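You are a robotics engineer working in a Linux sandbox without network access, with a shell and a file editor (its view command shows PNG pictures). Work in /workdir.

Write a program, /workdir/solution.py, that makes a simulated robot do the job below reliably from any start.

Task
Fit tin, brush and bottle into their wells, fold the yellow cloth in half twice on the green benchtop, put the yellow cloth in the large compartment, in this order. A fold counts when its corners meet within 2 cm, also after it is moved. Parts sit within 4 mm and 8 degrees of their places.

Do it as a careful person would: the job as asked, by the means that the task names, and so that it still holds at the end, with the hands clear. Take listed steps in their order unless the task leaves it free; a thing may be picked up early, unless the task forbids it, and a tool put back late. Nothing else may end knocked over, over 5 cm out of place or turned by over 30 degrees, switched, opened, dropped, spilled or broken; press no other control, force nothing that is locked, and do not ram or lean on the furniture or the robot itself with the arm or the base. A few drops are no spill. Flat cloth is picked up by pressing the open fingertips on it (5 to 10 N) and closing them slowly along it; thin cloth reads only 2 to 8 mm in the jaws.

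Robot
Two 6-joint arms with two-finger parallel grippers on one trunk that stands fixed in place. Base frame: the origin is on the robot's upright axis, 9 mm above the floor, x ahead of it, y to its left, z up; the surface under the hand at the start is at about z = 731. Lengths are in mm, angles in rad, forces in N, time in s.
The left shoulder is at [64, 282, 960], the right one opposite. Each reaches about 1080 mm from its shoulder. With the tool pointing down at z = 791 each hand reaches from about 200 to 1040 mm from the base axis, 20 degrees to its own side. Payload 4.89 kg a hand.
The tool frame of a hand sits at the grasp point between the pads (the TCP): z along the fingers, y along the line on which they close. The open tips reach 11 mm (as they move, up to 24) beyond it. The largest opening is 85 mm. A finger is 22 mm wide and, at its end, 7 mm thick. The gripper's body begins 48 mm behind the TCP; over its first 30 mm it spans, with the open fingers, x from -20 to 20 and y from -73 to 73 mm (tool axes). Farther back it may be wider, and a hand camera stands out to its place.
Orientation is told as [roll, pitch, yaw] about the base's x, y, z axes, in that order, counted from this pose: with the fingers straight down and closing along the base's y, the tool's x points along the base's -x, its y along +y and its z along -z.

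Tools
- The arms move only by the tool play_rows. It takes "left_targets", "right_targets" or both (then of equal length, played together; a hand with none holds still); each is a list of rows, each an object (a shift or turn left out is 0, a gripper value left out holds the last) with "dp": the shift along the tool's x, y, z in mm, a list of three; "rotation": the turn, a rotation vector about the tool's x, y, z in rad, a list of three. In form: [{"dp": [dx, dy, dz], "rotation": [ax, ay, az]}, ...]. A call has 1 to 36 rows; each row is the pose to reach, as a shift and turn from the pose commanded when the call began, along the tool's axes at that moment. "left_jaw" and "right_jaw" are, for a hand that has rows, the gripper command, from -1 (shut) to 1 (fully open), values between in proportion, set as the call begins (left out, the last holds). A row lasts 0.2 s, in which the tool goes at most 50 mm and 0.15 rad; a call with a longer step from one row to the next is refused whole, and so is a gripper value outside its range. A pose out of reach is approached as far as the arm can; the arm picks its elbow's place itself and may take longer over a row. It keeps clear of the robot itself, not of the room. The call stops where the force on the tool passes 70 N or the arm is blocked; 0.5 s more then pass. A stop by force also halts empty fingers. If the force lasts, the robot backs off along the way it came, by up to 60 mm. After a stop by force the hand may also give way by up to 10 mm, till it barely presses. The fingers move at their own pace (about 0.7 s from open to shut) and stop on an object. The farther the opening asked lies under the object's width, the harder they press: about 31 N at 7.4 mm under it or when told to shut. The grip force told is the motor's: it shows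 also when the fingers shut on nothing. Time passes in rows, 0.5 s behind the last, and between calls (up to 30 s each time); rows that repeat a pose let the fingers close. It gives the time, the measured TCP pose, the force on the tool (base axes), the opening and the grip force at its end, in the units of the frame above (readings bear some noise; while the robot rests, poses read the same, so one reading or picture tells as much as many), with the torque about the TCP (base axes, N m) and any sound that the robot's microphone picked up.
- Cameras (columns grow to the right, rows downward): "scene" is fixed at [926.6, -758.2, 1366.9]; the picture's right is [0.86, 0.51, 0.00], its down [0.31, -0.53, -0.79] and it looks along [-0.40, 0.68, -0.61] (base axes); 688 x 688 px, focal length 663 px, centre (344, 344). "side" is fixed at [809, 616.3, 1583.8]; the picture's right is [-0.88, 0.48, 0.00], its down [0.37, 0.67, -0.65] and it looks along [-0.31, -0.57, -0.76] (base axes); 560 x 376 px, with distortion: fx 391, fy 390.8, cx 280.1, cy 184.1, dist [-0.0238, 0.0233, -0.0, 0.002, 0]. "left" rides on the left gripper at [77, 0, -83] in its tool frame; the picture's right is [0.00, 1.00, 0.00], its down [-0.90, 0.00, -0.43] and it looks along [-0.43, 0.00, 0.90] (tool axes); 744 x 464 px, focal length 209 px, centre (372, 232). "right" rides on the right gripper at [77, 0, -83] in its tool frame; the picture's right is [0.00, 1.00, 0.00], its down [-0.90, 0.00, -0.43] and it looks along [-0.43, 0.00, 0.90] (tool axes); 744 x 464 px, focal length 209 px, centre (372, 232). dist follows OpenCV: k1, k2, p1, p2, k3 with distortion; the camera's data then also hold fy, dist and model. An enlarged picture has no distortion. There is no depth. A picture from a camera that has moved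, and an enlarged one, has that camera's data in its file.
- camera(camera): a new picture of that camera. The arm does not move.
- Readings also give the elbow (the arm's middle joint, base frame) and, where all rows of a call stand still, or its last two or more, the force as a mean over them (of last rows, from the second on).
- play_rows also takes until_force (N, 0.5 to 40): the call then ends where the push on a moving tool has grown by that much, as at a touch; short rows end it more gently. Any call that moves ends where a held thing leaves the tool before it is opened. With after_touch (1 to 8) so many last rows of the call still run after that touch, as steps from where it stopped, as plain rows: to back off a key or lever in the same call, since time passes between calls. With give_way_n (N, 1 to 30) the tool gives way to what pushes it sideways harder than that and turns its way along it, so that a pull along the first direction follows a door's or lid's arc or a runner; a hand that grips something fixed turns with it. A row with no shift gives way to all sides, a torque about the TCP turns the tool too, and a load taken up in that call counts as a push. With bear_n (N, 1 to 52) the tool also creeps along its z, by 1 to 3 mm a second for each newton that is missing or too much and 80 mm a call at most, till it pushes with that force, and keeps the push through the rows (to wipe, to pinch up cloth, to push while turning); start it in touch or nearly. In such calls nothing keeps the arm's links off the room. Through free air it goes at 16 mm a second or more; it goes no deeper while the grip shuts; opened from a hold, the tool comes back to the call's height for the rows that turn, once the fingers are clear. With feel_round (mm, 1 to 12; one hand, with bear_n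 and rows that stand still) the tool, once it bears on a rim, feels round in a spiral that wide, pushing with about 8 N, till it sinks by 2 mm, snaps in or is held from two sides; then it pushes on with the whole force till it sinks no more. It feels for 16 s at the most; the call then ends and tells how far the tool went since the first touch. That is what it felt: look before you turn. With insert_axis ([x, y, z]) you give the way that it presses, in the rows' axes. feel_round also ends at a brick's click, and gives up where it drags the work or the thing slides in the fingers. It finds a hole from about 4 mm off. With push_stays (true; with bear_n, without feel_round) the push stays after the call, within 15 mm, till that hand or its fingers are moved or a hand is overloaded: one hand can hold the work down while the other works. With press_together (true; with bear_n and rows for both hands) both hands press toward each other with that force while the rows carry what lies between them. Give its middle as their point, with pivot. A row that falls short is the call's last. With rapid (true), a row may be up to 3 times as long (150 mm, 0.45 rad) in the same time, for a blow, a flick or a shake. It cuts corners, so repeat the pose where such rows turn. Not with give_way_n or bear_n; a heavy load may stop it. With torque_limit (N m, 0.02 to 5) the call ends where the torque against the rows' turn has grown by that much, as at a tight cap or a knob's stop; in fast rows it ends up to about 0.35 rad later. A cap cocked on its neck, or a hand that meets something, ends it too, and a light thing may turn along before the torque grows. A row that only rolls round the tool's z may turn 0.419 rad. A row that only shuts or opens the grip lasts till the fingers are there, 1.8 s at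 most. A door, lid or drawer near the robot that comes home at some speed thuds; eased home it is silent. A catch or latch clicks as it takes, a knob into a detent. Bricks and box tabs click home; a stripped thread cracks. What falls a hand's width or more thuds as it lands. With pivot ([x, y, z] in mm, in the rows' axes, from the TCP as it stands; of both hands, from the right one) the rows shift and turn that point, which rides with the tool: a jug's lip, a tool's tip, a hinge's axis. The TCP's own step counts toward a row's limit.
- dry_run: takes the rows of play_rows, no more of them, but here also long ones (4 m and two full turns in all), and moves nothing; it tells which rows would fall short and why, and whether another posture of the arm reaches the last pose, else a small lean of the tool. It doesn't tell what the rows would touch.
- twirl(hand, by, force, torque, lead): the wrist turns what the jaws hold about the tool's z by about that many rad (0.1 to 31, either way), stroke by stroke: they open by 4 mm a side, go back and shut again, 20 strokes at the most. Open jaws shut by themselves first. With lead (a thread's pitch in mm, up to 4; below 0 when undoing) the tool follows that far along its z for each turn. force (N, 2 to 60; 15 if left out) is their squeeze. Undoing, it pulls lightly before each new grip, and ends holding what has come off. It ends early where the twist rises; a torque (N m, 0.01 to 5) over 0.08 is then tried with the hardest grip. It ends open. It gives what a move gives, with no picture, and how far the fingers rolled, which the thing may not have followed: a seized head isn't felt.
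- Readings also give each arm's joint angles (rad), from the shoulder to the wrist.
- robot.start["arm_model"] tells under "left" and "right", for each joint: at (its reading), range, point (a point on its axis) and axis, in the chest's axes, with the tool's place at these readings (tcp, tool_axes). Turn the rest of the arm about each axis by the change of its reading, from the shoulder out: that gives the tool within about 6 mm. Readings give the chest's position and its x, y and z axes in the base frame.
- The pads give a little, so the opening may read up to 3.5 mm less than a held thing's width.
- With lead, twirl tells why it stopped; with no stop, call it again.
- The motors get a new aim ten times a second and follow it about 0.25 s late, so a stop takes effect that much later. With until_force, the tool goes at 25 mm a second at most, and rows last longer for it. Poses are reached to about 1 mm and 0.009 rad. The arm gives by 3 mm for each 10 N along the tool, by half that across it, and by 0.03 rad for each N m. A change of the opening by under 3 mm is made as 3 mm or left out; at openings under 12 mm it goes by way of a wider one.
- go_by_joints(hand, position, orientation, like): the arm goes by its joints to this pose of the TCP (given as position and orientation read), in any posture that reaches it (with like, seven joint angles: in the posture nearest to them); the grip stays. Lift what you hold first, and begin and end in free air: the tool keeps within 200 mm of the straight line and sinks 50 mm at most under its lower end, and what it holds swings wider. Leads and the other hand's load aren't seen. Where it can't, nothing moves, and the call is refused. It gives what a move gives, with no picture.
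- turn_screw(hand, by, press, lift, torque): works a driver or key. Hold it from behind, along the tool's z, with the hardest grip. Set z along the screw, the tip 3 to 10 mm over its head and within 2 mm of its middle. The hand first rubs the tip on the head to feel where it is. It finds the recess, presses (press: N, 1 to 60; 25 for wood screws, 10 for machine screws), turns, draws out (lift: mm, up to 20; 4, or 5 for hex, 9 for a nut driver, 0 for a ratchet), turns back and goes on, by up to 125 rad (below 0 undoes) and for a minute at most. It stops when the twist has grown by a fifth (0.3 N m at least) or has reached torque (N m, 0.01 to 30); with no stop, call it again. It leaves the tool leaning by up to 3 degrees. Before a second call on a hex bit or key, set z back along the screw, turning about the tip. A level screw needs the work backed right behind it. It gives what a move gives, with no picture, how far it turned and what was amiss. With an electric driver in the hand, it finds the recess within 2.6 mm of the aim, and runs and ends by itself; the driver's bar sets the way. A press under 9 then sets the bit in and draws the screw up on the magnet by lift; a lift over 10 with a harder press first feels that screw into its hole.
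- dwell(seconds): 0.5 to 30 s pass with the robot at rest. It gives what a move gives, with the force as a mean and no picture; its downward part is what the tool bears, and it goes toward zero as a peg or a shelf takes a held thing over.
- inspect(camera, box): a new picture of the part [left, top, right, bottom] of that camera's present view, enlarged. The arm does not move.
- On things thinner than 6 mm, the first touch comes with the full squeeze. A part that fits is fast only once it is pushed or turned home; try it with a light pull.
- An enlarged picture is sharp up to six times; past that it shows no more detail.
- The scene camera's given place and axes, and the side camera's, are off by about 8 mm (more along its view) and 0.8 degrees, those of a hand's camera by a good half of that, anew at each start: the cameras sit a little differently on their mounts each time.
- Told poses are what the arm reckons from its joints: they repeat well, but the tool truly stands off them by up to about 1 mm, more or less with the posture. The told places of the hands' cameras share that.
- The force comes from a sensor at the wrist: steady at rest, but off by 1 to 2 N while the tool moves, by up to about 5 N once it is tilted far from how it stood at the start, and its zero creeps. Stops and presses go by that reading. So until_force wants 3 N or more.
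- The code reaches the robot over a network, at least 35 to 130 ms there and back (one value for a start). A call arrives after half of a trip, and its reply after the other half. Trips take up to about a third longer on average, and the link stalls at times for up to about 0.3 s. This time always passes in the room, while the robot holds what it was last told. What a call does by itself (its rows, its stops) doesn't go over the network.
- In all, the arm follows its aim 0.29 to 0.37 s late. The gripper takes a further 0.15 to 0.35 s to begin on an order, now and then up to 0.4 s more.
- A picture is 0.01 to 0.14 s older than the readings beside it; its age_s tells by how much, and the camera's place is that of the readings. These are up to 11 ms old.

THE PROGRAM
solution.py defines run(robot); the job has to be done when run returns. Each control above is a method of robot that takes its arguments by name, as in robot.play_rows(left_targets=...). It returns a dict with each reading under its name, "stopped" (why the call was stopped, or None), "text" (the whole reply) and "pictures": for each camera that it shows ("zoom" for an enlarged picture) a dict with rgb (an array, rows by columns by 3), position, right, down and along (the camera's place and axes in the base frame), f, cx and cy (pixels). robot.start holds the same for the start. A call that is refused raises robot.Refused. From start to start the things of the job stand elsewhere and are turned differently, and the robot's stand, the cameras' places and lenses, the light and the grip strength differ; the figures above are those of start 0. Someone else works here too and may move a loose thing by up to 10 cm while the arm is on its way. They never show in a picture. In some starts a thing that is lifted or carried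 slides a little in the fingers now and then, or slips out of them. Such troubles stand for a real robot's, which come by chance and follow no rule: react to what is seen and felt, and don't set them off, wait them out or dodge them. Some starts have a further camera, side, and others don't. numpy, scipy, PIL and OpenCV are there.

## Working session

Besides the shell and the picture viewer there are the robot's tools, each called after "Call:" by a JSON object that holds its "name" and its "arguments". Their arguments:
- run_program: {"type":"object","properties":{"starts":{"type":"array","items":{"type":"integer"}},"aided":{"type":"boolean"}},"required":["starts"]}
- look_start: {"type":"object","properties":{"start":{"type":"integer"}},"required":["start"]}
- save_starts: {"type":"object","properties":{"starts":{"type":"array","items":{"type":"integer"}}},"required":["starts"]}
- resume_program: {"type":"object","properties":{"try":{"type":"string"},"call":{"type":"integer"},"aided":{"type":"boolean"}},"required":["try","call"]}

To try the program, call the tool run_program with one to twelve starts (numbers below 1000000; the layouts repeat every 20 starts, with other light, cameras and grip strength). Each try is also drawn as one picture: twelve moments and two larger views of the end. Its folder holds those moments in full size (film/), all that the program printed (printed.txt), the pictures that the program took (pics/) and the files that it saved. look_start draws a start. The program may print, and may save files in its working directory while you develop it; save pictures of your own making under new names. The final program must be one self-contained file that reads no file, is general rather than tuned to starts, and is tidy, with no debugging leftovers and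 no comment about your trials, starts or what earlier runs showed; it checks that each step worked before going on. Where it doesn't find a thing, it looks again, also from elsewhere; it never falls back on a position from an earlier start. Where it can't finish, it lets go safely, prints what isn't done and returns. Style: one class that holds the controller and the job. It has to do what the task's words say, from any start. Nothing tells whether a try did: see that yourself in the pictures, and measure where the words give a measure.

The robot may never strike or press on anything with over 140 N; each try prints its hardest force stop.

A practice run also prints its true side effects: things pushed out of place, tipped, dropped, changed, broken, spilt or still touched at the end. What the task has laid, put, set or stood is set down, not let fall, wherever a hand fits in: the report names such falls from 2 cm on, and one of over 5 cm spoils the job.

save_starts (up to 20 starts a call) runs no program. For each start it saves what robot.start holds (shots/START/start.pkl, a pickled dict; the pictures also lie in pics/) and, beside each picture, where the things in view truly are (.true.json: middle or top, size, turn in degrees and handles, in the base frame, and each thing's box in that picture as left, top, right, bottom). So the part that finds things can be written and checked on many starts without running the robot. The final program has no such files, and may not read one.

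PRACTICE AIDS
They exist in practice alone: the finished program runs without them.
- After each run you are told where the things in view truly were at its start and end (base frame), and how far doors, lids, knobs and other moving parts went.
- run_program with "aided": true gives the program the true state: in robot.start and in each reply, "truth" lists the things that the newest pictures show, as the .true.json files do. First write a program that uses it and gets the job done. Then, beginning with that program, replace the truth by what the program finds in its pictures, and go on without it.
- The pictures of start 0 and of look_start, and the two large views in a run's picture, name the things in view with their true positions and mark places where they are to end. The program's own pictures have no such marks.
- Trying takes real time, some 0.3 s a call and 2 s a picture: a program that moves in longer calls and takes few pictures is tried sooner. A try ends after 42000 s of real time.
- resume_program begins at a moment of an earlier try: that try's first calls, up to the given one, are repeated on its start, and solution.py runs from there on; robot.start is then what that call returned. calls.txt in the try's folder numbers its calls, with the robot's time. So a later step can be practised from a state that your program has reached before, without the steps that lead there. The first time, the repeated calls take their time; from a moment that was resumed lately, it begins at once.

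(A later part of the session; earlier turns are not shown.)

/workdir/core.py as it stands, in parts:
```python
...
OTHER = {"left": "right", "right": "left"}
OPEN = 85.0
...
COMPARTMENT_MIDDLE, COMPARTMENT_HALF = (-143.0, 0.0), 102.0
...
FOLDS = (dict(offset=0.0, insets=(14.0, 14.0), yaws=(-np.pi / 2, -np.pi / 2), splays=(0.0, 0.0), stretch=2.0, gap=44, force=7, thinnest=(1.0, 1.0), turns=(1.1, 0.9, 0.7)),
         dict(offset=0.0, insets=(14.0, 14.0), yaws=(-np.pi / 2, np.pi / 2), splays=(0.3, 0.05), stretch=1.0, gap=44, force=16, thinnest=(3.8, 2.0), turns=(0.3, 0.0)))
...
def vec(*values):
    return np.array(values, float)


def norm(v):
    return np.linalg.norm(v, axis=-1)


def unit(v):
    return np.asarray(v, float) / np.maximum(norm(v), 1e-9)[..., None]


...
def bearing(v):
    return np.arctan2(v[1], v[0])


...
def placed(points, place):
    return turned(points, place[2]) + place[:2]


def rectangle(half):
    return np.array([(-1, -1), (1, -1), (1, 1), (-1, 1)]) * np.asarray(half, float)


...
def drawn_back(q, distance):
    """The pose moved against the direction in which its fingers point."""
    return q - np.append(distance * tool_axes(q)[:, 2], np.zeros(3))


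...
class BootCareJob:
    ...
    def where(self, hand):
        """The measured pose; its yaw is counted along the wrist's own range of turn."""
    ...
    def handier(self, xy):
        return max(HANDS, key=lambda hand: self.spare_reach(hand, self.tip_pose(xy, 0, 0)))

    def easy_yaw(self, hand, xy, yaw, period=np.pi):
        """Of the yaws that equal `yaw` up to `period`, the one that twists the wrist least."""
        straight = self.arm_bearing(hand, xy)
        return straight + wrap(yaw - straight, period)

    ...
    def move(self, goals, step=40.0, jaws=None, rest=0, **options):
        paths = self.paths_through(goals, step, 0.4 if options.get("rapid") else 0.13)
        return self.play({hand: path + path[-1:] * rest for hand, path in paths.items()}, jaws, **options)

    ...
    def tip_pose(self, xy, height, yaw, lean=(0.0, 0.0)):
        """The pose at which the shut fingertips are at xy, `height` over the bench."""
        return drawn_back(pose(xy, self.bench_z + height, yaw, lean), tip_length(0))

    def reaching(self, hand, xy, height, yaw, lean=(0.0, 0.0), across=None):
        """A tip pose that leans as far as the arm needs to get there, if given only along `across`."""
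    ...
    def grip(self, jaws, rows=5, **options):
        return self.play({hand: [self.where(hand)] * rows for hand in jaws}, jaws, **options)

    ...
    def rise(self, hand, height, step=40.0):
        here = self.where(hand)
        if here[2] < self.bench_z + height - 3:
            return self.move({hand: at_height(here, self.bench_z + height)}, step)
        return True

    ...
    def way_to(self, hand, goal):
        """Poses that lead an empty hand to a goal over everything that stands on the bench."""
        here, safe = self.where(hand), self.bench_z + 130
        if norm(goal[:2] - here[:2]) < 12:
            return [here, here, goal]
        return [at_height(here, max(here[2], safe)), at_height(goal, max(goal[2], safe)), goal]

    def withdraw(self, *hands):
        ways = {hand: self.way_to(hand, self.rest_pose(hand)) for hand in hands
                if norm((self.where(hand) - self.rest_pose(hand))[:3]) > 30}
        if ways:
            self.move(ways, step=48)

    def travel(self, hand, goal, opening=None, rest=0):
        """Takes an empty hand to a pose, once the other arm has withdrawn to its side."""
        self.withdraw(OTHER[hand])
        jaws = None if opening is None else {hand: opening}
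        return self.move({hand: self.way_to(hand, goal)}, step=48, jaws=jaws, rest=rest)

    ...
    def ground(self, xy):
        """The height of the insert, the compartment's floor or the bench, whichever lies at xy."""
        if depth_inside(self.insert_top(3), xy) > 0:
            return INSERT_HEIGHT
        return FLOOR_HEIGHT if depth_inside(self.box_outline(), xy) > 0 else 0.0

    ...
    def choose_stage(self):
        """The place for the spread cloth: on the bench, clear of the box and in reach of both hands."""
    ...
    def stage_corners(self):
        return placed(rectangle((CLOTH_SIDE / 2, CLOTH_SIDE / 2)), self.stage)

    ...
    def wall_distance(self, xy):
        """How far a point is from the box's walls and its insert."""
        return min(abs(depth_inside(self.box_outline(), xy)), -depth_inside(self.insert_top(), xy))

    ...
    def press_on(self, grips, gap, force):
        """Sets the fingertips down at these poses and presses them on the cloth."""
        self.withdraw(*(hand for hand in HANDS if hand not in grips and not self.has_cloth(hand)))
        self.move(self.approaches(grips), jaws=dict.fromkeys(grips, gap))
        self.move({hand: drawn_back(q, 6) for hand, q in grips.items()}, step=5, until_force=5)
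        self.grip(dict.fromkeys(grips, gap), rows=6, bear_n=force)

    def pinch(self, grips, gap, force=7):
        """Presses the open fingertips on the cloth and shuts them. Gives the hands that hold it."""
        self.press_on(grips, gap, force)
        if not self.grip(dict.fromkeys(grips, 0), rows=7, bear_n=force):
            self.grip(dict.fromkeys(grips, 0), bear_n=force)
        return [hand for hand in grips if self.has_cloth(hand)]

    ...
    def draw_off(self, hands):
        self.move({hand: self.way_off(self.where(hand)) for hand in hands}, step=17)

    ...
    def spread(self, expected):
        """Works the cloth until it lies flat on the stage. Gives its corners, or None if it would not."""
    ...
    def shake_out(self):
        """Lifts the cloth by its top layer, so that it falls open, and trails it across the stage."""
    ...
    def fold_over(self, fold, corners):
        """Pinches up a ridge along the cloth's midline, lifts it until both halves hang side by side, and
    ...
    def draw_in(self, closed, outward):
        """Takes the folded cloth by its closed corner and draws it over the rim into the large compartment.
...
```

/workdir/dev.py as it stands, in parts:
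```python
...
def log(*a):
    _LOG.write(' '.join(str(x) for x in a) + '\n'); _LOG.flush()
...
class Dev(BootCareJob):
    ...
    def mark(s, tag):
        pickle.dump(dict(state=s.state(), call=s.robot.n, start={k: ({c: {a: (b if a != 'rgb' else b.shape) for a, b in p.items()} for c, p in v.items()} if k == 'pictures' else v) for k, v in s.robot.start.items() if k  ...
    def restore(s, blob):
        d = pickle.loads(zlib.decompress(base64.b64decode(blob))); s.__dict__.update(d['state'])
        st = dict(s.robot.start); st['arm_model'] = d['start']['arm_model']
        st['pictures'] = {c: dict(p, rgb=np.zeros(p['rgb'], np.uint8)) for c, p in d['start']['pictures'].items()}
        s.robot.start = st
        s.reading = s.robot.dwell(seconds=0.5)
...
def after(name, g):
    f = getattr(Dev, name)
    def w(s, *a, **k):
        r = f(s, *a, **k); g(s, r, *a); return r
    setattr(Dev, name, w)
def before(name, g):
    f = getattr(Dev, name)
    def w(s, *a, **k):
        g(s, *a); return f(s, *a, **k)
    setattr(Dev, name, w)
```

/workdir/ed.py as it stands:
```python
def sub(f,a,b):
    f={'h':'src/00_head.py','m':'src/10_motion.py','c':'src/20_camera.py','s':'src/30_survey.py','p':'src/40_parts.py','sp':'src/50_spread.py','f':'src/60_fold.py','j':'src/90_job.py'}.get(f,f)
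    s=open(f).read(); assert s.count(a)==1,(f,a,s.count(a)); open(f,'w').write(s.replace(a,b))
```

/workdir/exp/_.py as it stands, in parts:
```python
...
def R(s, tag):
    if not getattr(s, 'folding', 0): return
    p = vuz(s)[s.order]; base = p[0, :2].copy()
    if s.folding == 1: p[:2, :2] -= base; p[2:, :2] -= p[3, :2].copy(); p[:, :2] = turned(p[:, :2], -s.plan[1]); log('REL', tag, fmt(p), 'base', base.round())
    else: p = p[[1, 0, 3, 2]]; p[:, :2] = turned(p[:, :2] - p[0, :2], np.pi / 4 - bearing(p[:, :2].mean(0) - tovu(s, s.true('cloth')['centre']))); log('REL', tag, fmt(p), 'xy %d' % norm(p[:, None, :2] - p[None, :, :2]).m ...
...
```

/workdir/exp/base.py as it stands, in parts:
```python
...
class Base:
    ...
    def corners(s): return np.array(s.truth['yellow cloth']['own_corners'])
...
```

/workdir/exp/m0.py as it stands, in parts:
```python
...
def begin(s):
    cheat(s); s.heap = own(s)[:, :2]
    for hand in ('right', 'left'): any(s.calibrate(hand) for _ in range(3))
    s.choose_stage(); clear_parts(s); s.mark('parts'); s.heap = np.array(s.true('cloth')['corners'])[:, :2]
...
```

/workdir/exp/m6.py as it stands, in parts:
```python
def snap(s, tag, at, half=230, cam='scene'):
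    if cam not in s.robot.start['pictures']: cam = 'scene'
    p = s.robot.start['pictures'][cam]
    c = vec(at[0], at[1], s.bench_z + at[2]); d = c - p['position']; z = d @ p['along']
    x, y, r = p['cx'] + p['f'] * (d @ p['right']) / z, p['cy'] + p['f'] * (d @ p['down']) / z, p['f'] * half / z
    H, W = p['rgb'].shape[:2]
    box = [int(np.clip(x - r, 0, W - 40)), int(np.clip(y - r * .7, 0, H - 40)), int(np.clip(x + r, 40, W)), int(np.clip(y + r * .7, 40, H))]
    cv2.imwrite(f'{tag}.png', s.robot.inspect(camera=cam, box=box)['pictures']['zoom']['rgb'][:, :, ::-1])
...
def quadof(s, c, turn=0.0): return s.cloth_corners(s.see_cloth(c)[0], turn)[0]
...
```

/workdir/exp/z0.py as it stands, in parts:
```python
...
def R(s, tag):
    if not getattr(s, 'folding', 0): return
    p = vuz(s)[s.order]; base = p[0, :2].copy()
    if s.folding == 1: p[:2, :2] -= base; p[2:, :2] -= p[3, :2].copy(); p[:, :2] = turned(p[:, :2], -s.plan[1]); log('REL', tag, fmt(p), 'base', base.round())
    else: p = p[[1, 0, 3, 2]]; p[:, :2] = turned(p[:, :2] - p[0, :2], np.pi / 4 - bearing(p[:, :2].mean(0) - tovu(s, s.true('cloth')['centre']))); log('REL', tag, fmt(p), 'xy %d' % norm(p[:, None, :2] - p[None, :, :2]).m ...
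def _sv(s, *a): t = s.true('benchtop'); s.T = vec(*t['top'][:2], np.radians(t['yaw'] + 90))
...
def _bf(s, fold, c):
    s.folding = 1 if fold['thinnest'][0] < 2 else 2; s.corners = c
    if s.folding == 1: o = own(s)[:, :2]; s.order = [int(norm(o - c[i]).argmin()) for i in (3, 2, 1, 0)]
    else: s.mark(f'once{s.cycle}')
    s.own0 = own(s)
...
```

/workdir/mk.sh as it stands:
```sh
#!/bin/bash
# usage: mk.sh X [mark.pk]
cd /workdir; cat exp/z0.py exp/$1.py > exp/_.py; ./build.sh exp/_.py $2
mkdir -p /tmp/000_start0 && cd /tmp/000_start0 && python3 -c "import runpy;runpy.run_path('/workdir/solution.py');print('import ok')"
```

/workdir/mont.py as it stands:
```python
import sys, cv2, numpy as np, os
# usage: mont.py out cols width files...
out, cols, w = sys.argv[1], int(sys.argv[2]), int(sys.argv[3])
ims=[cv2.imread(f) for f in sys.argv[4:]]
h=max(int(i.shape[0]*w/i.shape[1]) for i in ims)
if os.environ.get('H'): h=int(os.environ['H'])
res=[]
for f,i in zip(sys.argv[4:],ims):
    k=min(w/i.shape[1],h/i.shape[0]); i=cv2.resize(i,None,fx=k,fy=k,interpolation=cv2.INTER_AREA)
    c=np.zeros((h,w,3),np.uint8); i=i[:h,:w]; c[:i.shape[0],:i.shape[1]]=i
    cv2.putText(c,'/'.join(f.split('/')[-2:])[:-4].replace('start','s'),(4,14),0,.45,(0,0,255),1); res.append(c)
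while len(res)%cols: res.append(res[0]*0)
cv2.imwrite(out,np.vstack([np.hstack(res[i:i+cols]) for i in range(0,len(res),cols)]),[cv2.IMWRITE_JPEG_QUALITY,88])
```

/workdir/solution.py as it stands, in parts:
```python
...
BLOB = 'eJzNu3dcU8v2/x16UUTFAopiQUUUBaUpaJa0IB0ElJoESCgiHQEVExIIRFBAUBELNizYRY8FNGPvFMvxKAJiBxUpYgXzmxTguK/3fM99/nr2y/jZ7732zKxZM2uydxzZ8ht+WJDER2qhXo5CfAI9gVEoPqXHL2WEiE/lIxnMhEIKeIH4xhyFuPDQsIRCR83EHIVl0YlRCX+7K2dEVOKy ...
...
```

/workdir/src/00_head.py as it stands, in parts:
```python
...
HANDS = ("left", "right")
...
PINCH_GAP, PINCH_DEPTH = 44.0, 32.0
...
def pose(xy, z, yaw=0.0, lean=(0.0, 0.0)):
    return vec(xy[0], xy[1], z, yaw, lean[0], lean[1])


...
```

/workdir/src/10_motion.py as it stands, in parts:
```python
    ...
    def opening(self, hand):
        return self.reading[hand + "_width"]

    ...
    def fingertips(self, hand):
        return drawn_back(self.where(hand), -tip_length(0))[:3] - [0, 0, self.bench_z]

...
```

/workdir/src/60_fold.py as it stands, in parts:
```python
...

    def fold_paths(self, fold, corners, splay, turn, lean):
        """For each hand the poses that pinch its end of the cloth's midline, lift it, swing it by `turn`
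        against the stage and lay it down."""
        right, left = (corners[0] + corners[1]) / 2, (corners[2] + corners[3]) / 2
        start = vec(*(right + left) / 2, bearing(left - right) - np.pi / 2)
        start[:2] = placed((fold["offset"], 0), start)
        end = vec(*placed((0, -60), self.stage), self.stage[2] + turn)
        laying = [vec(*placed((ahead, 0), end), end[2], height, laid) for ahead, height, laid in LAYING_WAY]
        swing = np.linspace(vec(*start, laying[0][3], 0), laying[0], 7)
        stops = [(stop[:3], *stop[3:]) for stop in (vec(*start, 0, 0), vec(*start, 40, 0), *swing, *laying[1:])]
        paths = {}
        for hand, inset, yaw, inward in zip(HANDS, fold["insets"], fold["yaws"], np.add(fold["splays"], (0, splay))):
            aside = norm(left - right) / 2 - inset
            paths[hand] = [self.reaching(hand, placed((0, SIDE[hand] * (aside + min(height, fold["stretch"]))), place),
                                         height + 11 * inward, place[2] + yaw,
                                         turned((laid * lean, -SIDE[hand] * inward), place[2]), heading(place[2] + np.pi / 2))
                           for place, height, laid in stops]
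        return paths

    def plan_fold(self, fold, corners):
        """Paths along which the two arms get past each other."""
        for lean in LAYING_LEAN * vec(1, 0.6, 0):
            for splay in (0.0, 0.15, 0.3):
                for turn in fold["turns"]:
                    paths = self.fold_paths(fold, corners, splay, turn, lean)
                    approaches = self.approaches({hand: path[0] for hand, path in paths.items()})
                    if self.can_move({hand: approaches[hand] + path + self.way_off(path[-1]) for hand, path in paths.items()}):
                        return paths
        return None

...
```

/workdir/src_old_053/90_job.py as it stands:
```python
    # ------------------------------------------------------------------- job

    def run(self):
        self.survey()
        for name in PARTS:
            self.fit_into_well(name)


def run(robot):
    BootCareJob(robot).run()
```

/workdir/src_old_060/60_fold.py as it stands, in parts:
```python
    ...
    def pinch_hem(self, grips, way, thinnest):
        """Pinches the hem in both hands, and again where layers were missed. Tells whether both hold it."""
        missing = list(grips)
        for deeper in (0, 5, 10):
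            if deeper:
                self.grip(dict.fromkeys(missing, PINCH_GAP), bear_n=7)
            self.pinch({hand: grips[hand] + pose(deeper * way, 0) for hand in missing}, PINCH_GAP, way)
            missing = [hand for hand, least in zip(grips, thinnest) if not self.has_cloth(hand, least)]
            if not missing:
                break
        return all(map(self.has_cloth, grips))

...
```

```bash
cd /workdir && cat >> exp/m0.py <<'E'
def pat(s, corner, out, insets, force, gap=0, across=False):
    for d in insets:
        p = corner - d * out; hand = s.handier(p); q = s.reaching(hand, p, s.ground(p) + 4, s.easy_yaw(hand, p, bearing(out) + across * np.pi / 2))
        s.withdraw(OTHER[hand])
        s.move({hand: (s.way_to(hand, drawn_back(q, 100)) if norm((s.where(hand) - q)[:3]) > 80 else []) + [drawn_back(q, 28)]}, jaws={hand: gap})
        s.move({hand: drawn_back(q, 6)}, step=5, until_force=5); s.grip({hand: gap}, rows=6, bear_n=force); R(s, 'under')
        s.move({hand: drawn_back(q, 28)}, step=10); R(s, f'pat {d} {force}')
    s.rise(hand, 130)
E
cat exp/m0.py - > exp/m6.py <<'E'
@guarded
def run(s):
    s.restore(BLOB); s.folding = 2; c = quadof(s, s.corners); out = unit(c[2] - c[0])
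    def side(tag):
        q = s.tip_pose(c[2] + 15 * out, 45, bearing(out), (0, 0)); s.travel('left', q, OPEN, rest=1); cv2.imwrite(f'{tag}.png', s.robot.inspect(camera='left', box=[272, 170, 472, 295])['pictures']['zoom']['rgb'][:, :, ::-1]); s.withdraw('left'); snap(s, tag + 's', vec(*c[2], 10), 70, 'side')
    side('a'); pat(s, c[2], out, (40, 22, 8), 15); side('b'); pat(s, c[2], out, (30, 15), 35, 8); side('c')
E
./mk.sh m6 runs/070_start0/mark_once0.pk && python3 names.py core.py
```

```text
import ok
undefined attrs []
unused methods ['__init__', 'run']
undefined names ['trouble']
unused top ['PINCH_GAP', 'PINCH_DEPTH', 'run']
```

Call:
{"name": "resume_program", "arguments": {"try": "073_start0", "call": 297, "aided": true}}

```text
start 0: the program ran to its end; ended at 915 s after 39 calls; force stops 0; side effects: none; picture: runs/074_start0/film.png
truly, at the start (base frame, mm): red balm tin middle [557.0, 405.0, 743.0], turned 30.0 degrees; boot brush middle [581.0, 296.0, 745.0], turned 75.0 degrees; small oil bottle middle [532.0, 163.0, 764.0], turned -27.0 degrees; yellow cloth middle [764.0, 230.0, 752.0], its own corners [[713.0, 371.0, 736.0], [737.0, 219.0, 731.0], [889.0, 146.0, 731.0], [675.0, 188.0, 731.0]], 28% lying open; green benchtop top [816.0, -4.0, 731.0], turned -86.0 degrees; large compartment top [644.0, -351.0, 735.0], turned -86.0 degrees; black care box middle [684.0, -348.0, 746.0], turned -86.0 degrees
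truly, at the end (base frame, mm): red balm tin middle [557.0, 405.0, 743.0], turned 30.0 degrees; boot brush middle [476.0, 543.0, 745.0], turned 35.0 degrees; small oil bottle middle [576.0, 549.0, 764.0], turned 20.0 degrees; yellow cloth middle [676.0, -33.0, 735.0], its own corners [[721.0, 64.0, 738.0], [707.0, 58.0, 731.0], [721.0, 63.0, 731.0], [725.0, 62.0, 738.0]], 27% lying open; green benchtop top [816.0, -4.0, 731.0], turned -86.0 degrees; large compartment top [644.0, -351.0, 735.0], turned -86.0 degrees
```

```bash
cd /workdir && cut -c1-160 runs/074_start0/log.txt | tail -14; H=260 python3 mont.py view/m.jpg 3 370 runs/074_start0/{a,b,c,as,bs,cs}.png
```

```text
SEE [4 842s] (-90 71 22) (-106 64 5) (-93 69 14) (-88 66 21) open 0.26 quad [162. 161. 164. 158.] stray 3 [2. 3. 3. 0.]
REL under (0 0 0) (15 2 0) (20 1 4) (15 4 5) xy 19 3d 20 base [-90.  69.]
REL pat 40 15 (0 0 3) (15 3 6) (19 -1 14) (17 5 14) xy 18 3d 21 base [-91.  71.]
REL under (0 0 0) (15 3 0) (19 2 1) (15 4 2) xy 18 3d 18 base [-90.  70.]
REL pat 22 15 (0 0 1) (15 3 6) (18 1 12) (16 5 12) xy 18 3d 21 base [-91.  71.]
REL under (0 0 0) (14 1 0) (18 1 0) (15 4 1) xy 18 3d 18 base [-91.  70.]
REL pat 8 15 (0 0 0) (14 1 2) (18 -1 7) (16 4 8) xy 17 3d 19 base [-91.  71.]
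REL under (0 0 0) (15 1 0) (16 2 5) (15 3 7) xy 16 3d 17 base [-86.  70.]
REL pat 30 35 (0 0 0) (15 0 0) (18 -3 7) (15 1 7) xy 18 3d 19 base [-90.  73.]
REL under (0 0 0) (15 0 0) (18 -1 1) (15 1 2) xy 17 3d 17 base [-89.  73.]
REL pat 15 35 (0 0 0) (15 0 0) (18 -3 7) (15 1 7) xy 18 3d 19 base [-90.  73.]
END 914.9 real 145.64790296554565 cpu 1.027635848
```

View /workdir/view/m.jpg

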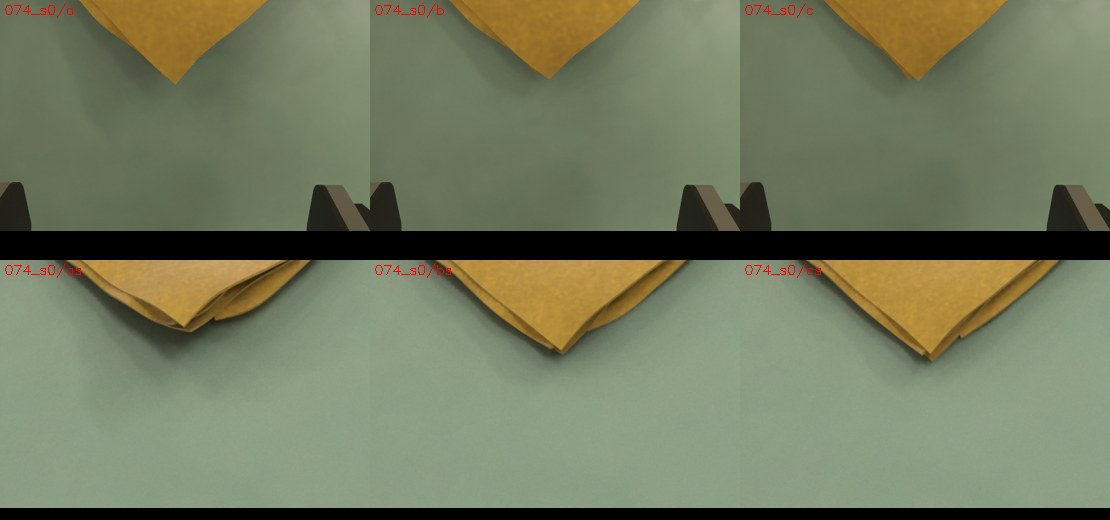

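```bash
cd /workdir && grep -n "def ground" -A4 src/*.py && python3 - <<'E'
from ed import sub
sub('h','turns=(1.1, 0.9, 0.7)),','turns=(1.1, 0.9, 0.7), lying=-0.65, open_corners=[2, 3]),')
sub('h','turns=(0.3, 0.0)))','turns=(1.0, 0.7, 0.4), lying=0.7, open_corners=[2]))')
sub('h','force=16','force=18')
sub('f','''    def layer_edges(self''','''    def pat(self, corners, index):
        """Presses a corner of the folded cloth flat, step by step toward its tip."""
        tip = corners[index]
        outward = unit(unit(tip - corners[[index - 1, index - 3]]).sum(axis=0))
        hand = self.handier(tip)
        for spot in tip - np.outer((40, 22, 8), outward):
            if self.wall_distance(spot) > 19:
                q = self.reaching(hand, spot, self.ground(spot) + 4, self.easy_yaw(hand, tip, bearing(outward)))
                self.press_on({hand: q}, 3, force=15)
                self.move({hand: drawn_back(q, 30)}, step=10)
        self.draw_off([hand])

    def layer_edges(self''')
sub('sp','''        return {hand: self.way_to(hand, drawn_back(q, 100)) + [drawn_back(q, 35)] for hand, q in grips.items()}
''','''        near = all(norm((self.where(hand) - q)[:3]) < 60 for hand, q in grips.items())
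        return {hand: ([] if near else self.way_to(hand, drawn_back(q, 100))) + [drawn_back(q, 35)]
                for hand, q in grips.items()}
''')
E
cat >> exp/z0.py <<'E'
after('pat', lambda s, r, *a: R(s, 'patted'))
E
cat exp/m0.py - > exp/m1.py <<'E'
def cyc(s, c, n, cycle):
    if c is None or not s.fold_over(FOLDS[0], c): return
    c = quadof(s, c, -0.65)
    if n % 2:
        s.pat(c, 2); s.pat(c, 3); c = quadof(s, c, -0.65)
    force, inset, tilt = ((18, 14, 0.3), (24, 17, 0.3), (22, 13, 0.15))[n // 2 % 3]; off = 5.0 * (n // 6 % 2)
    log('VARIANT', force, inset, tilt, 'o', off)
    if not s.fold_over(dict(FOLDS[1], insets=(inset, 14), splays=(tilt, 0.05), offset=off, force=force), c): return
    c = quadof(s, placed(rectangle((80, 80)) + (0, -60), s.stage), 0.7)
    if abs(norm(c - np.roll(c, 1, 0)) - 160).max() > 25: return
    s.pat(c, 2); c = quadof(s, c, 0.7); snap(s, f'twice{cycle}', vec(*c.mean(0), 0), 140); s.corners = c; s.mark(f'twice{cycle}')
    hold = s.draw_in(c[0], unit(c[0] - c[2])); c = quadof(s, placed(rectangle((80, 80)) + COMPARTMENT_MIDDLE, s.box), 1.5)
    s.pat(c, 2); c = quadof(s, c, 1.5); snap(s, f'boxed{cycle}', vec(*c.mean(0), 0), 140)
@guarded
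def run(s):
    if 'BLOB' in globals():
        s.restore(BLOB); s.cycle = 0; s.folding = 0; s.picks = {}; _sv(s); s.choose_stage(); return cyc(s, quadof(s, s.corners), 7, 0)
    begin(s); expected = s.heap; t0 = time.time()
    for cycle in range(6):
        cyc(s, s.spread(expected), START + 7 * cycle, cycle)
        if time.time() - t0 > 1700: break
        s.shake_out(); expected = s.stage_corners()
E
./mk.sh m1 runs/020_start0/mark_flat.pk && python3 names.py core.py; cat build.sh
```

```text
src/40_parts.py:13:    def ground(self, xy):
src/40_parts.py-14-        """The height of the insert, the compartment's floor or the bench, whichever lies at xy."""
src/40_parts.py-15-        if depth_inside(self.insert_top(3), xy) > 0:
src/40_parts.py-16-            return INSERT_HEIGHT
src/40_parts.py-17-        return FLOOR_HEIGHT if depth_inside(self.box_outline(), xy) > 0 else 0.0
import ok
undefined attrs []
unused methods ['__init__', 'pat', 'run']
undefined names ['trouble']
unused top ['PINCH_GAP', 'PINCH_DEPTH', 'run']
#!/bin/bash
# usage: build.sh [experiment.py [mark.pk ...]]
cd /workdir; cat src/*.py > core.py
if [ -z "$1" ]; then cp core.py solution.py; exit; fi
cat core.py dev.py > solution.py
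if [ -n "$2" ]; then python3 -c "
import sys,zlib,base64
print('BLOB =', repr(base64.b64encode(zlib.compress(open(sys.argv[1],'rb').read())).decode()))" $2 >> solution.py; fi
cat $1 >> solution.py; python3 -m py_compile solution.py
```

Call:
{"name": "resume_program", "arguments": {"try": "020_start0", "call": 259, "aided": true}}

```text
start 0: the program ran to its end; ended at 1004 s after 111 calls; force stops 0; side effects: none; picture: runs/075_start0/film.png
truly, at the start (base frame, mm): red balm tin middle [557.0, 405.0, 743.0], turned 30.0 degrees; boot brush middle [581.0, 296.0, 745.0], turned 75.0 degrees; small oil bottle middle [532.0, 163.0, 764.0], turned -27.0 degrees; yellow cloth middle [764.0, 230.0, 752.0], its own corners [[713.0, 371.0, 736.0], [737.0, 219.0, 731.0], [889.0, 146.0, 731.0], [675.0, 188.0, 731.0]], 28% lying open; green benchtop top [816.0, -4.0, 731.0], turned -86.0 degrees; large compartment top [644.0, -351.0, 735.0], turned -86.0 degrees; black care box middle [684.0, -348.0, 746.0], turned -86.0 degrees
truly, at the end (base frame, mm): red balm tin middle [557.0, 405.0, 743.0], turned 30.0 degrees; boot brush middle [476.0, 543.0, 745.0], turned 35.0 degrees; small oil bottle middle [576.0, 549.0, 764.0], turned 20.0 degrees; yellow cloth middle [644.0, -351.0, 740.0], its own corners [[559.0, -292.0, 742.0], [569.0, -276.0, 735.0], [575.0, -272.0, 741.0], [579.0, -271.0, 748.0]], 26% lying open; green benchtop top [816.0, -4.0, 731.0], turned -86.0 degrees; large compartment top [644.0, -351.0, 735.0], turned -86.0 degrees; black care box middle [684.0, -348.0, 746.0], turned -86.0 degrees
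```

```bash
cd /workdir && cut -c1-150 runs/075_start0/log.txt | grep -v "REL down\|^W \|REL pinch"; H=300 python3 mont.py view/m.jpg 2 480 runs/075_start0/{twice0,boxed0}.png
```

```text
SEE [4 745s] (-7 -124 0) (-6 188 9) (-306 190 11) (-318 -111 7) open 1.0 quad [317. 311. 313. 316.] stray 8 [6. 3. 8. 7.]
plan [0.  1.1 0.7]
WIDTHS [2.3, 2.9]
REL fold1 (0 0 0) (-8 4 14) (5 2 7) (0 0 7) base [-243.  113.]
SEE [19 790s] (30 -22 7) (-250 108 14) (-243 113 0) (29 -27 7) open 0.52 quad [162. 317. 157. 319.] stray 8 [0. 6. 8. 3.]
REL patted (0 0 0) (-8 4 14) (4 2 5) (0 0 5) base [-243.  113.]
REL patted (0 0 0) (-6 2 9) (4 2 5) (0 0 5) base [-246.  114.]
SEE [51 861s] (30 -23 5) (-250 110 9) (-246 114 0) (30 -27 5) open 0.52 quad [161. 318. 157. 318.] stray 6 [-0.  6.  6.  2.]
VARIANT 18 14 0.3 o 5.0
MARK once0 call 51
plan [0.  1.  0.7]
WIDTHS [10.1, 5.2]
LIFTED [4.0, 4.9]
REL fold2 (0 0 0) (9 0 1) (12 6 7) (-11 24 1) xy 30 3d 30 base [-161.   84.]
SEE [68 910s] (-191 80 1) (-165 77 0) (-161 84 1) (-164 90 7) open 0.29 quad [160. 164. 181. 169.] stray 20 [ 2.  2. 11. 20.]
REL patted (0 0 0) (9 0 2) (12 5 7) (-11 24 2) xy 30 3d 30 base [-161.   84.]
SEE [86 949s] (-191 80 2) (-165 77 0) (-161 84 2) (-163 90 7) open 0.29 quad [159. 164. 181. 168.] stray 20 [ 2.  2. 11. 20.]
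MARK twice0 call 87
WIDTHS [2.9]
REL stowed (0 0 4) (4 -6 11) (5 -9 18) (-15 10 13) xy 27 3d 28 base [-259. -251.]
SEE [98 982s] (-276 -268 13) (-265 -254 4) (-259 -251 11) (-256 -250 18) open 0.26 quad [154. 148. 171. 173.] stray 20 [ 4. -4.  4. 20.]
REL patted (0 0 4) (4 -6 10) (5 -10 17) (-16 10 11) xy 29 3d 29 base [-259. -251.]
SEE [110 1004s] (-276 -269 11) (-265 -254 4) (-259 -251 10) (-255 -250 17) open 0.26 quad [154. 149. 171. 171.] stray 19 [ 3. -4.  4. 19.]
END 1003.5 real 642.6050527095795 cpu 3.0432031
```

View /workdir/view/m.jpg

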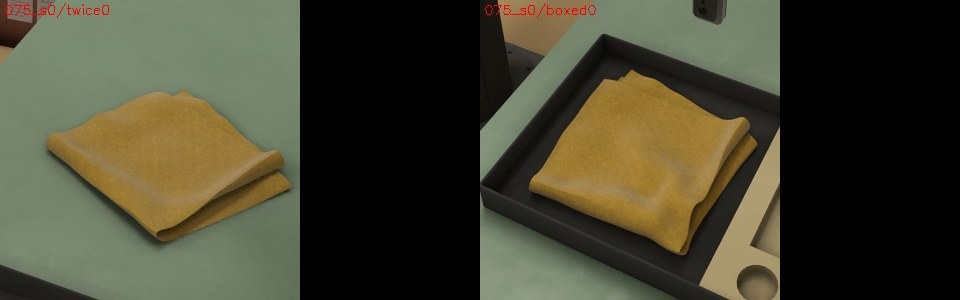

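```bash
cd /workdir && cat exp/m0.py - > exp/m6.py <<'E'
_mv3 = Dev.move
def _move3(s, goals, step=40.0, *a, **k):
    r = _mv3(s, goals, step, *a, **k)
    if step in (8, 20, 145) and len(goals) == 2:
        for cam in ('side', 'scene'): snap(s, f'way{step:03d}{cam}', (s.fingertips('left') + s.fingertips('right')) / 2 * (1, 1, 0.5), 190, cam)
    return r
Dev.move = _move3
@guarded
def run(s):
    s.restore(BLOB); c = s.corners; s.verbose = 1; s.fold_over(dict(FOLDS[1], offset=5.0), c); c = quadof(s, c)
E
./mk.sh m6 runs/075_start0/mark_once0.pk
```

```text
import ok
```

Call:
{"name": "resume_program", "arguments": {"try": "075_start0", "call": 310, "aided": true}}

```text
start 0: the program ran to its end; ended at 909 s after 24 calls; force stops 0; side effects: none; picture: runs/076_start0/film.png
truly, at the start (base frame, mm): red balm tin middle [557.0, 405.0, 743.0], turned 30.0 degrees; boot brush middle [581.0, 296.0, 745.0], turned 75.0 degrees; small oil bottle middle [532.0, 163.0, 764.0], turned -27.0 degrees; yellow cloth middle [764.0, 230.0, 752.0], its own corners [[713.0, 371.0, 736.0], [737.0, 219.0, 731.0], [889.0, 146.0, 731.0], [675.0, 188.0, 731.0]], 28% lying open; green benchtop top [816.0, -4.0, 731.0], turned -86.0 degrees; large compartment top [644.0, -351.0, 735.0], turned -86.0 degrees; black care box middle [684.0, -348.0, 746.0], turned -86.0 degrees
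truly, at the end (base frame, mm): red balm tin middle [557.0, 405.0, 743.0], turned 30.0 degrees; boot brush middle [476.0, 543.0, 745.0], turned 35.0 degrees; small oil bottle middle [576.0, 549.0, 764.0], turned 20.0 degrees; yellow cloth middle [692.0, -34.0, 737.0], its own corners [[617.0, 57.0, 731.0], [653.0, 59.0, 731.0], [714.0, 48.0, 731.0], [742.0, 62.0, 739.0]], 32% lying open; green benchtop top [816.0, -4.0, 731.0], turned -86.0 degrees; large compartment top [644.0, -351.0, 735.0], turned -86.0 degrees
```

```bash
cd /workdir && cut -c1-150 runs/076_start0/log.txt | uniq | tail -14; H=260 python3 mont.py view/m.jpg 4 330 runs/076_start0/{tip0l,way*side,tip0r,way*scene}.png
```

```text
REL mv (0 0 9) (6 3 0) (228 -212 5) (230 -208 5) xy 311 3d 311 base [-246.  114.]
WIDTHS [10.8, 5.2]
REL pinch (0 0 9) (3 6 0) (203 -197 7) (201 -183 3) xy 285 3d 285 base [-230.  108.]
LIFTED [10.4, 4.9]
REL mv (0 0 9) (4 6 0) (192 -184 7) (190 -168 3) xy 268 3d 268 base [-225.  102.]
REL mv (0 0 19) (-69 15 0) (-82 -72 2) (38 -2 45) xy 138 3d 144 base [-92.  75.]
REL mv (0 0 0) (29 -55 0) (58 -68 8) (-25 26 0) xy 125 3d 125 base [-98.  59.]
REL down (0 0 0) (29 -55 0) (58 -68 8) (-25 26 0) xy 125 3d 125 base [-98.  59.]
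W [3.2, 3.6]
REL mv (0 0 0) (29 -55 0) (58 -68 8) (-24 27 0) xy 125 3d 125 base [-98.  59.]
REL fold2 (0 0 0) (29 -55 0) (58 -68 8) (-24 27 0) xy 125 3d 125 base [-98.  59.]
REL mv (0 0 0) (29 -55 0) (58 -68 8) (-24 27 0) xy 125 3d 125 base [-98.  59.]
SEE [24 909s] (-194 75 0) (-158 74 0) (-98 59 0) (-69 71 8) open 0.32 quad [160. 207. 210. 147.] stray 44 [ 6.  1. 44.  9.]
END 908.8 real 158.5764183998108 cpu 1.285418236
```

View /workdir/view/m.jpg

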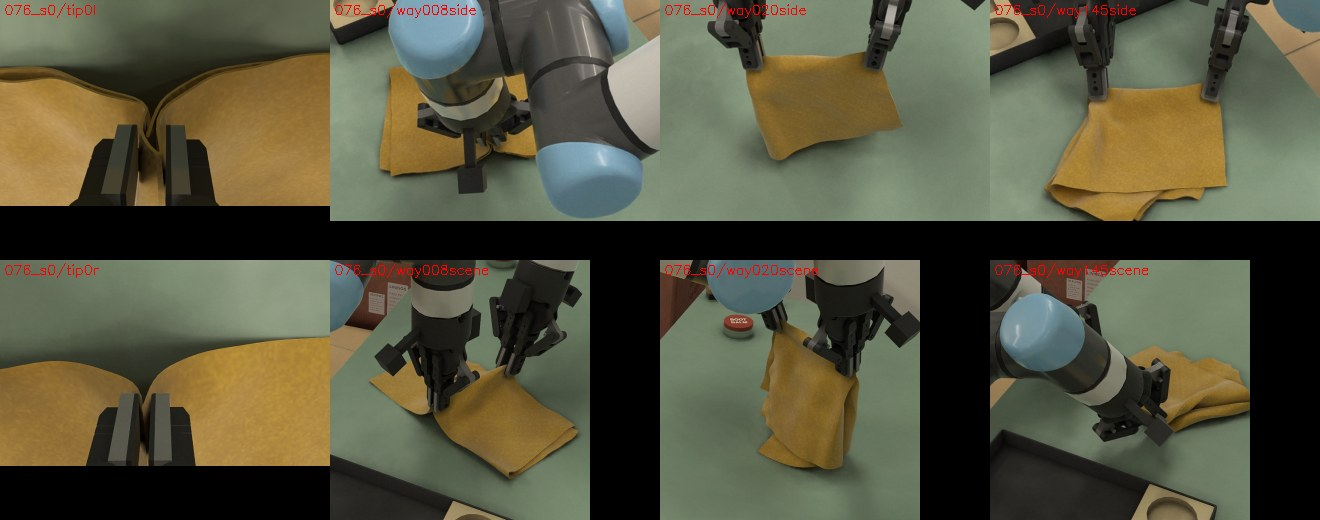

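```bash
cd /workdir && python3 - <<'E'
from ed import sub
sub('sp','''        if not self.grip(dict.fromkeys(grips, 0), rows=7, bear_n=force):
            self.grip(dict.fromkeys(grips, 0), bear_n=force)
''','''        if force > 7:
            self.grip(dict.fromkeys(grips, 20), bear_n=force)
            self.grip(dict.fromkeys(grips, 20), rows=6, bear_n=5)
        if not self.grip(dict.fromkeys(grips, 0), rows=7, bear_n=min(force, 7)):
            self.grip(dict.fromkeys(grips, 0), bear_n=min(force, 7))
''')
E
cat >> exp/m6.py <<'E'
after('grip', lambda s, r, *a: log('grip', r, [s.opening(h) for h in HANDS], [s.reading[h + '_ft_force'] for h in HANDS]) or R(s, 'g'))
E
./mk.sh m6 runs/075_start0/mark_once0.pk
```

```text
import ok
```

Call:
{"name": "resume_program", "arguments": {"try": "075_start0", "call": 310, "aided": true}}

```text
start 0: the program ran to its end; ended at 913 s after 26 calls; force stops 0; side effects: none; picture: runs/077_start0/film.png
truly, at the start (base frame, mm): red balm tin middle [557.0, 405.0, 743.0], turned 30.0 degrees; boot brush middle [581.0, 296.0, 745.0], turned 75.0 degrees; small oil bottle middle [532.0, 163.0, 764.0], turned -27.0 degrees; yellow cloth middle [764.0, 230.0, 752.0], its own corners [[713.0, 371.0, 736.0], [737.0, 219.0, 731.0], [889.0, 146.0, 731.0], [675.0, 188.0, 731.0]], 28% lying open; green benchtop top [816.0, -4.0, 731.0], turned -86.0 degrees; large compartment top [644.0, -351.0, 735.0], turned -86.0 degrees; black care box middle [684.0, -348.0, 746.0], turned -86.0 degrees
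truly, at the end (base frame, mm): red balm tin middle [557.0, 405.0, 743.0], turned 30.0 degrees; boot brush middle [476.0, 543.0, 745.0], turned 35.0 degrees; small oil bottle middle [576.0, 549.0, 764.0], turned 20.0 degrees; yellow cloth middle [692.0, -37.0, 738.0], its own corners [[620.0, 55.0, 731.0], [655.0, 58.0, 731.0], [711.0, 25.0, 731.0], [736.0, 54.0, 731.0]], 31% lying open; green benchtop top [816.0, -4.0, 731.0], turned -86.0 degrees; large compartment top [644.0, -351.0, 735.0], turned -86.0 degrees; black care box middle [684.0, -348.0, 746.0], turned -86.0 degrees
```

```bash
cd /workdir && cut -c1-150 runs/077_start0/log.txt | uniq | tail -22; H=260 python3 mont.py view/m.jpg 4 330 runs/077_start0/{tip0l,tip0r,way020side,way145side}.png
```

```text
REL g (0 0 9) (6 3 0) (228 -213 5) (228 -209 5) xy 311 3d 311 base [-246.  114.]
grip True [20.9, 20.0] [[-2.0, 2.4, 17.5], [-2.0, -1.5, 18.3]]
REL g (0 0 9) (6 4 0) (211 -200 6) (212 -195 5) xy 290 3d 291 base [-238.  109.]
grip True [20.0, 19.3] [[0.0, -1.4, 5.6], [0.6, -0.3, 5.9]]
REL g (0 0 9) (6 4 0) (211 -199 6) (211 -194 5) xy 290 3d 290 base [-237.  109.]
grip True [10.1, 3.6] [[-1.0, 0.3, 7.8], [-0.3, -1.3, 6.3]]
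REL g (0 0 9) (4 5 0) (199 -192 6) (198 -184 4) xy 276 3d 276 base [-229.  106.]
WIDTHS [10.1, 3.6]
REL pinch (0 0 9) (4 5 0) (199 -192 6) (198 -184 4) xy 276 3d 276 base [-229.  106.]
LIFTED [9.2, 3.6]
REL mv (0 0 9) (4 5 0) (184 -177 6) (184 -167 3) xy 255 3d 255 base [-222.  100.]
REL mv (0 0 18) (-89 2 0) (-61 -69 1) (44 -6 45) xy 133 3d 141 base [-73.  62.]
REL mv (0 0 0) (7 -64 0) (45 -68 0) (-24 27 0) xy 117 3d 117 base [-104.   36.]
REL down (0 0 0) (7 -64 0) (45 -67 0) (-24 27 0) xy 117 3d 117 base [-104.   36.]
W [2.3, 3.6]
grip True [24.5, 23.6] [[-1.2, 0.4, 3.0], [0.8, -1.1, 0.8]]
REL g (0 0 0) (7 -65 0) (46 -67 0) (-24 27 0) xy 117 3d 117 base [-103.   36.]
REL mv (0 0 0) (8 -65 0) (46 -67 0) (-24 26 0) xy 116 3d 116 base [-103.   36.]
REL fold2 (0 0 0) (8 -65 0) (46 -67 0) (-24 26 0) xy 116 3d 116 base [-103.   36.]
REL mv (0 0 0) (8 -65 0) (46 -67 0) (-24 26 0) xy 116 3d 116 base [-103.   36.]
SEE [26 913s] (-191 73 0) (-156 73 0) (-103 36 0) (-76 63 0) open 0.31 quad [155. 191. 202. 149.] stray 26 [ 0.  0. 26. 10.]
END 912.8 real 204.3972463607788 cpu 1.152486969
```

View /workdir/view/m.jpg

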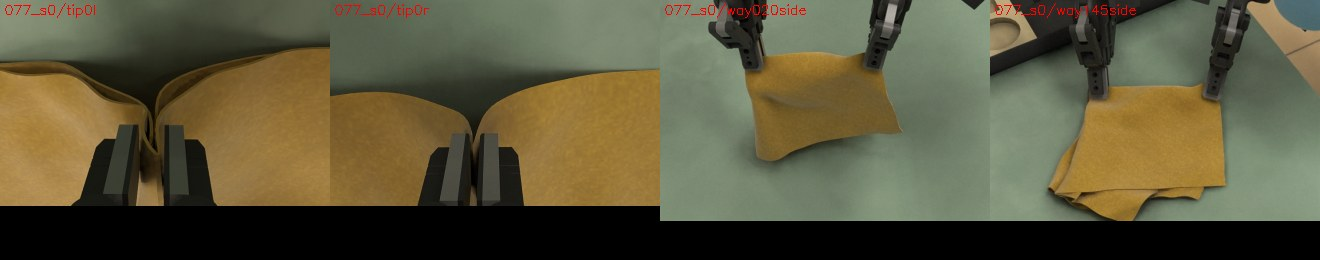

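```bash
cd /workdir && python3 - <<'E'
import re
s=open('src_old_060/60_fold.py').read()
s=s[s.index('    def fold_paths'):s.index('    def layer_edges')]
s=s.replace('fold_paths','v_paths').replace('plan_fold','v_plan').replace('fold_over','v_fold')
s=s.replace('''            self.pinch({hand: grips[hand] + pose(deeper * way, 0) for hand in missing}, PINCH_GAP, way)
''','''            G = {hand: grips[hand] + pose(deeper * way, 0) for hand in missing}
            self.press_on(G, PINCH_GAP, self.vforce)
            self.move({hand: self.where(hand) + pose(way * PINCH_GAP / 2, 0) for hand in G}, step=5, rest=1, bear_n=self.vforce)
            if self.vforce > 7:
                self.grip(dict.fromkeys(G, 16), bear_n=self.vforce); self.grip(dict.fromkeys(G, 16), rows=6, bear_n=5)
            self.grip(dict.fromkeys(G, 0), rows=7, bear_n=7) or self.grip(dict.fromkeys(G, 0), bear_n=7)
            log('WIDTHS', [self.opening(h) for h in G]); R(self, 'pinch')
''')
open('exp/v0.py','w').write('class V:\n'+s+'''
for k, f in vars(V).items():
    if callable(f): setattr(Dev, k, f)
VFOLD = dict(carried=[2, 1], targets=[3, 0], open_corners=[3], insets=(15.0, 25.0), tilts=(0.06, 0.03),
              thinnest=(2.75, 1.0), splays=(0.1, 0.3, 0.4, 0.5, 0.6), stretch=1.5, beyond=-1.0, low=16.0, widest=165.0)
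FOLDING_ARC = ((-0.94, 0.2), (-0.4, 0.74), (0.0, 0.98), (0.45, 0.8), (0.8, 0.41), (0.93, 0.21), (1.0, 0.0))
before('v_fold', lambda s, fold, c: (_bf(s, fold, c), setattr(s, 'stack', [0, 1, 2, 3])))
before('fold_over', lambda s, *a: setattr(s, 'stack', [1, 0, 3, 2]))
after('v_fold', lambda s, r, *a: R(s, 'fold2') if r else log('LOST'))
''')
from ed import sub
sub('exp/z0.py','p = p[[1, 0, 3, 2]]',"p = p[getattr(s, 'stack', [1, 0, 3, 2])]")
E
cat exp/m0.py exp/v0.py - > exp/m1.py <<'E'
def cyc(s, c, n, cycle):
    if c is None or not s.fold_over(FOLDS[0], c): return
    cyc2(s, quadof(s, c, -0.65), n, cycle)
def cyc2(s, c, n, cycle):
    if n % 2:
        s.vforce = (7, 16)[n // 2 % 2]; log('VARIANT', 'V', s.vforce)
        if not s.v_fold(VFOLD, c): return
    else:
        inset, tilt = ((14, 0.3), (13, 0.12))[n // 2 % 2]; log('VARIANT', 'M', tilt)
        if not s.fold_over(dict(FOLDS[1], insets=(inset, 14), splays=(tilt, 0.05), thinnest=(3.3, 2.0)), c): return
    c = quadof(s, placed(rectangle((80, 80)) + (0, -60), s.stage), 0.8)
    if abs(norm(c - np.roll(c, 1, 0)) - 160).max() > 25: return
    s.pat(c, 2); c = quadof(s, c, 0.8); snap(s, f'twice{cycle}', vec(*c.mean(0), 0), 140); s.corners = c; s.mark(f'twice{cycle}')
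    hold = s.draw_in(c[0], unit(c[0] - c[2])); c = quadof(s, placed(rectangle((80, 80)) + COMPARTMENT_MIDDLE, s.box), 1.5)
    s.pat(c, 2); c = quadof(s, c, 1.5); snap(s, f'boxed{cycle}', vec(*c.mean(0), 0), 140)
@guarded
def run(s):
    if 'BLOB' in globals():
        s.restore(BLOB); return cyc2(s, s.corners, 3, 0)
    begin(s); expected = s.heap; t0 = time.time()
    for cycle in range(6):
        cyc(s, s.spread(expected), START + 2 * cycle, cycle)
        if time.time() - t0 > 1800: break
        s.shake_out(); expected = s.stage_corners()
E
./mk.sh m1 runs/075_start0/mark_once0.pk
```

```text
import ok
```

Call:
{"name": "resume_program", "arguments": {"try": "075_start0", "call": 310, "aided": true}}

```text
start 0: the program ran to its end; ended at 1087 s after 96 calls; force stops 0; side effects: none; picture: runs/078_start0/film.png
truly, at the start (base frame, mm): red balm tin middle [557.0, 405.0, 743.0], turned 30.0 degrees; boot brush middle [581.0, 296.0, 745.0], turned 75.0 degrees; small oil bottle middle [532.0, 163.0, 764.0], turned -27.0 degrees; yellow cloth middle [764.0, 230.0, 752.0], its own corners [[713.0, 371.0, 736.0], [737.0, 219.0, 731.0], [889.0, 146.0, 731.0], [675.0, 188.0, 731.0]], 28% lying open; green benchtop top [816.0, -4.0, 731.0], turned -86.0 degrees; large compartment top [644.0, -351.0, 735.0], turned -86.0 degrees; black care box middle [684.0, -348.0, 746.0], turned -86.0 degrees
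truly, at the end (base frame, mm): red balm tin middle [557.0, 405.0, 743.0], turned 30.0 degrees; boot brush middle [476.0, 543.0, 745.0], turned 35.0 degrees; small oil bottle middle [576.0, 549.0, 764.0], turned 20.0 degrees; yellow cloth middle [639.0, -363.0, 741.0], its own corners [[545.0, -312.0, 740.0], [546.0, -303.0, 744.0], [545.0, -295.0, 735.0], [674.0, -383.0, 760.0]], 25% lying open; green benchtop top [816.0, -4.0, 731.0], turned -86.0 degrees; large compartment top [644.0, -351.0, 735.0], turned -86.0 degrees; black care box middle [684.0, -348.0, 746.0], turned -86.0 degrees
```

```bash
cd /workdir && cut -c1-150 runs/078_start0/log.txt | uniq | tail -22; ./mk.sh m1
```

```text
WIDTHS [2.0, 6.8]
REL pinch (0 0 0) (-6 -3 9) (191 -210 5) (192 -228 0) xy 299 3d 299 base [-246.  114.]
WIDTHS [2.3]
REL pinch (0 0 0) (-6 -2 9) (165 -227 23) (165 -226 4) xy 282 3d 282 base [-246.  114.]
WIDTHS [1.6]
REL pinch (0 0 0) (-6 -3 9) (169 -215 1) (173 -240 8) xy 297 3d 297 base [-246.  114.]
   STOP 46 stopped in row 6 (left hand): the held thing left the tool; the commanded pose is now the measured one
  iron
REL fold2 (0 0 0) (-5 2 9) (-8 7 7) (-101 -120 8) xy 157 3d 157 base [-260.  117.]
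SEE [53 991s] (-270 113 7) (-265 114 9) (-260 117 0) (-192 -24 8) open 0.27 quad [159. 160. 164. 161.] stray 9 [2. 3. 2. 9.]
REL patted (0 0 0) (-3 3 8) (-10 9 3) (-103 -120 8) xy 159 3d 159 base [-261.  119.]
SEE [71 1031s] (-274 113 3) (-265 117 8) (-261 119 0) (-192 -24 8) open 0.27 quad [158. 161. 165. 160.] stray 8 [2. 3. 2. 8.]
MARK twice0 call 72
WIDTHS [3.6]
REL pinch (0 0 0) (-5 2 8) (-9 7 7) (-101 -123 29) xy 159 3d 161 base [-259.  110.]
REL down (0 0 4) (-8 0 14) (-16 3 13) (-113 -106 34) xy 154 3d 157 base [-292. -271.]
W [2.0, 3.6]
REL stowed (0 0 4) (-8 1 13) (-16 3 12) (-114 -107 29) xy 156 3d 158 base [-292. -271.]
SEE [83 1065s] (-293 -287 12) (-291 -279 13) (-292 -271 4) (-169 -368 29) open 0.25 quad [151. 146. 167. 175.] stray 12 [12. -6.  2.  7.]
REL patted (0 0 4) (-8 1 13) (-17 4 9) (-113 -108 29) xy 156 3d 158 base [-291. -271.]
SEE [95 1086s] (-292 -288 9) (-290 -279 13) (-291 -271 4) (-168 -368 29) open 0.25 quad [150. 147. 167. 175.] stray 12 [12. -6.  2.  7.]
END 1086.5 real 933.2054765224457 cpu 2.231370521
import ok
```

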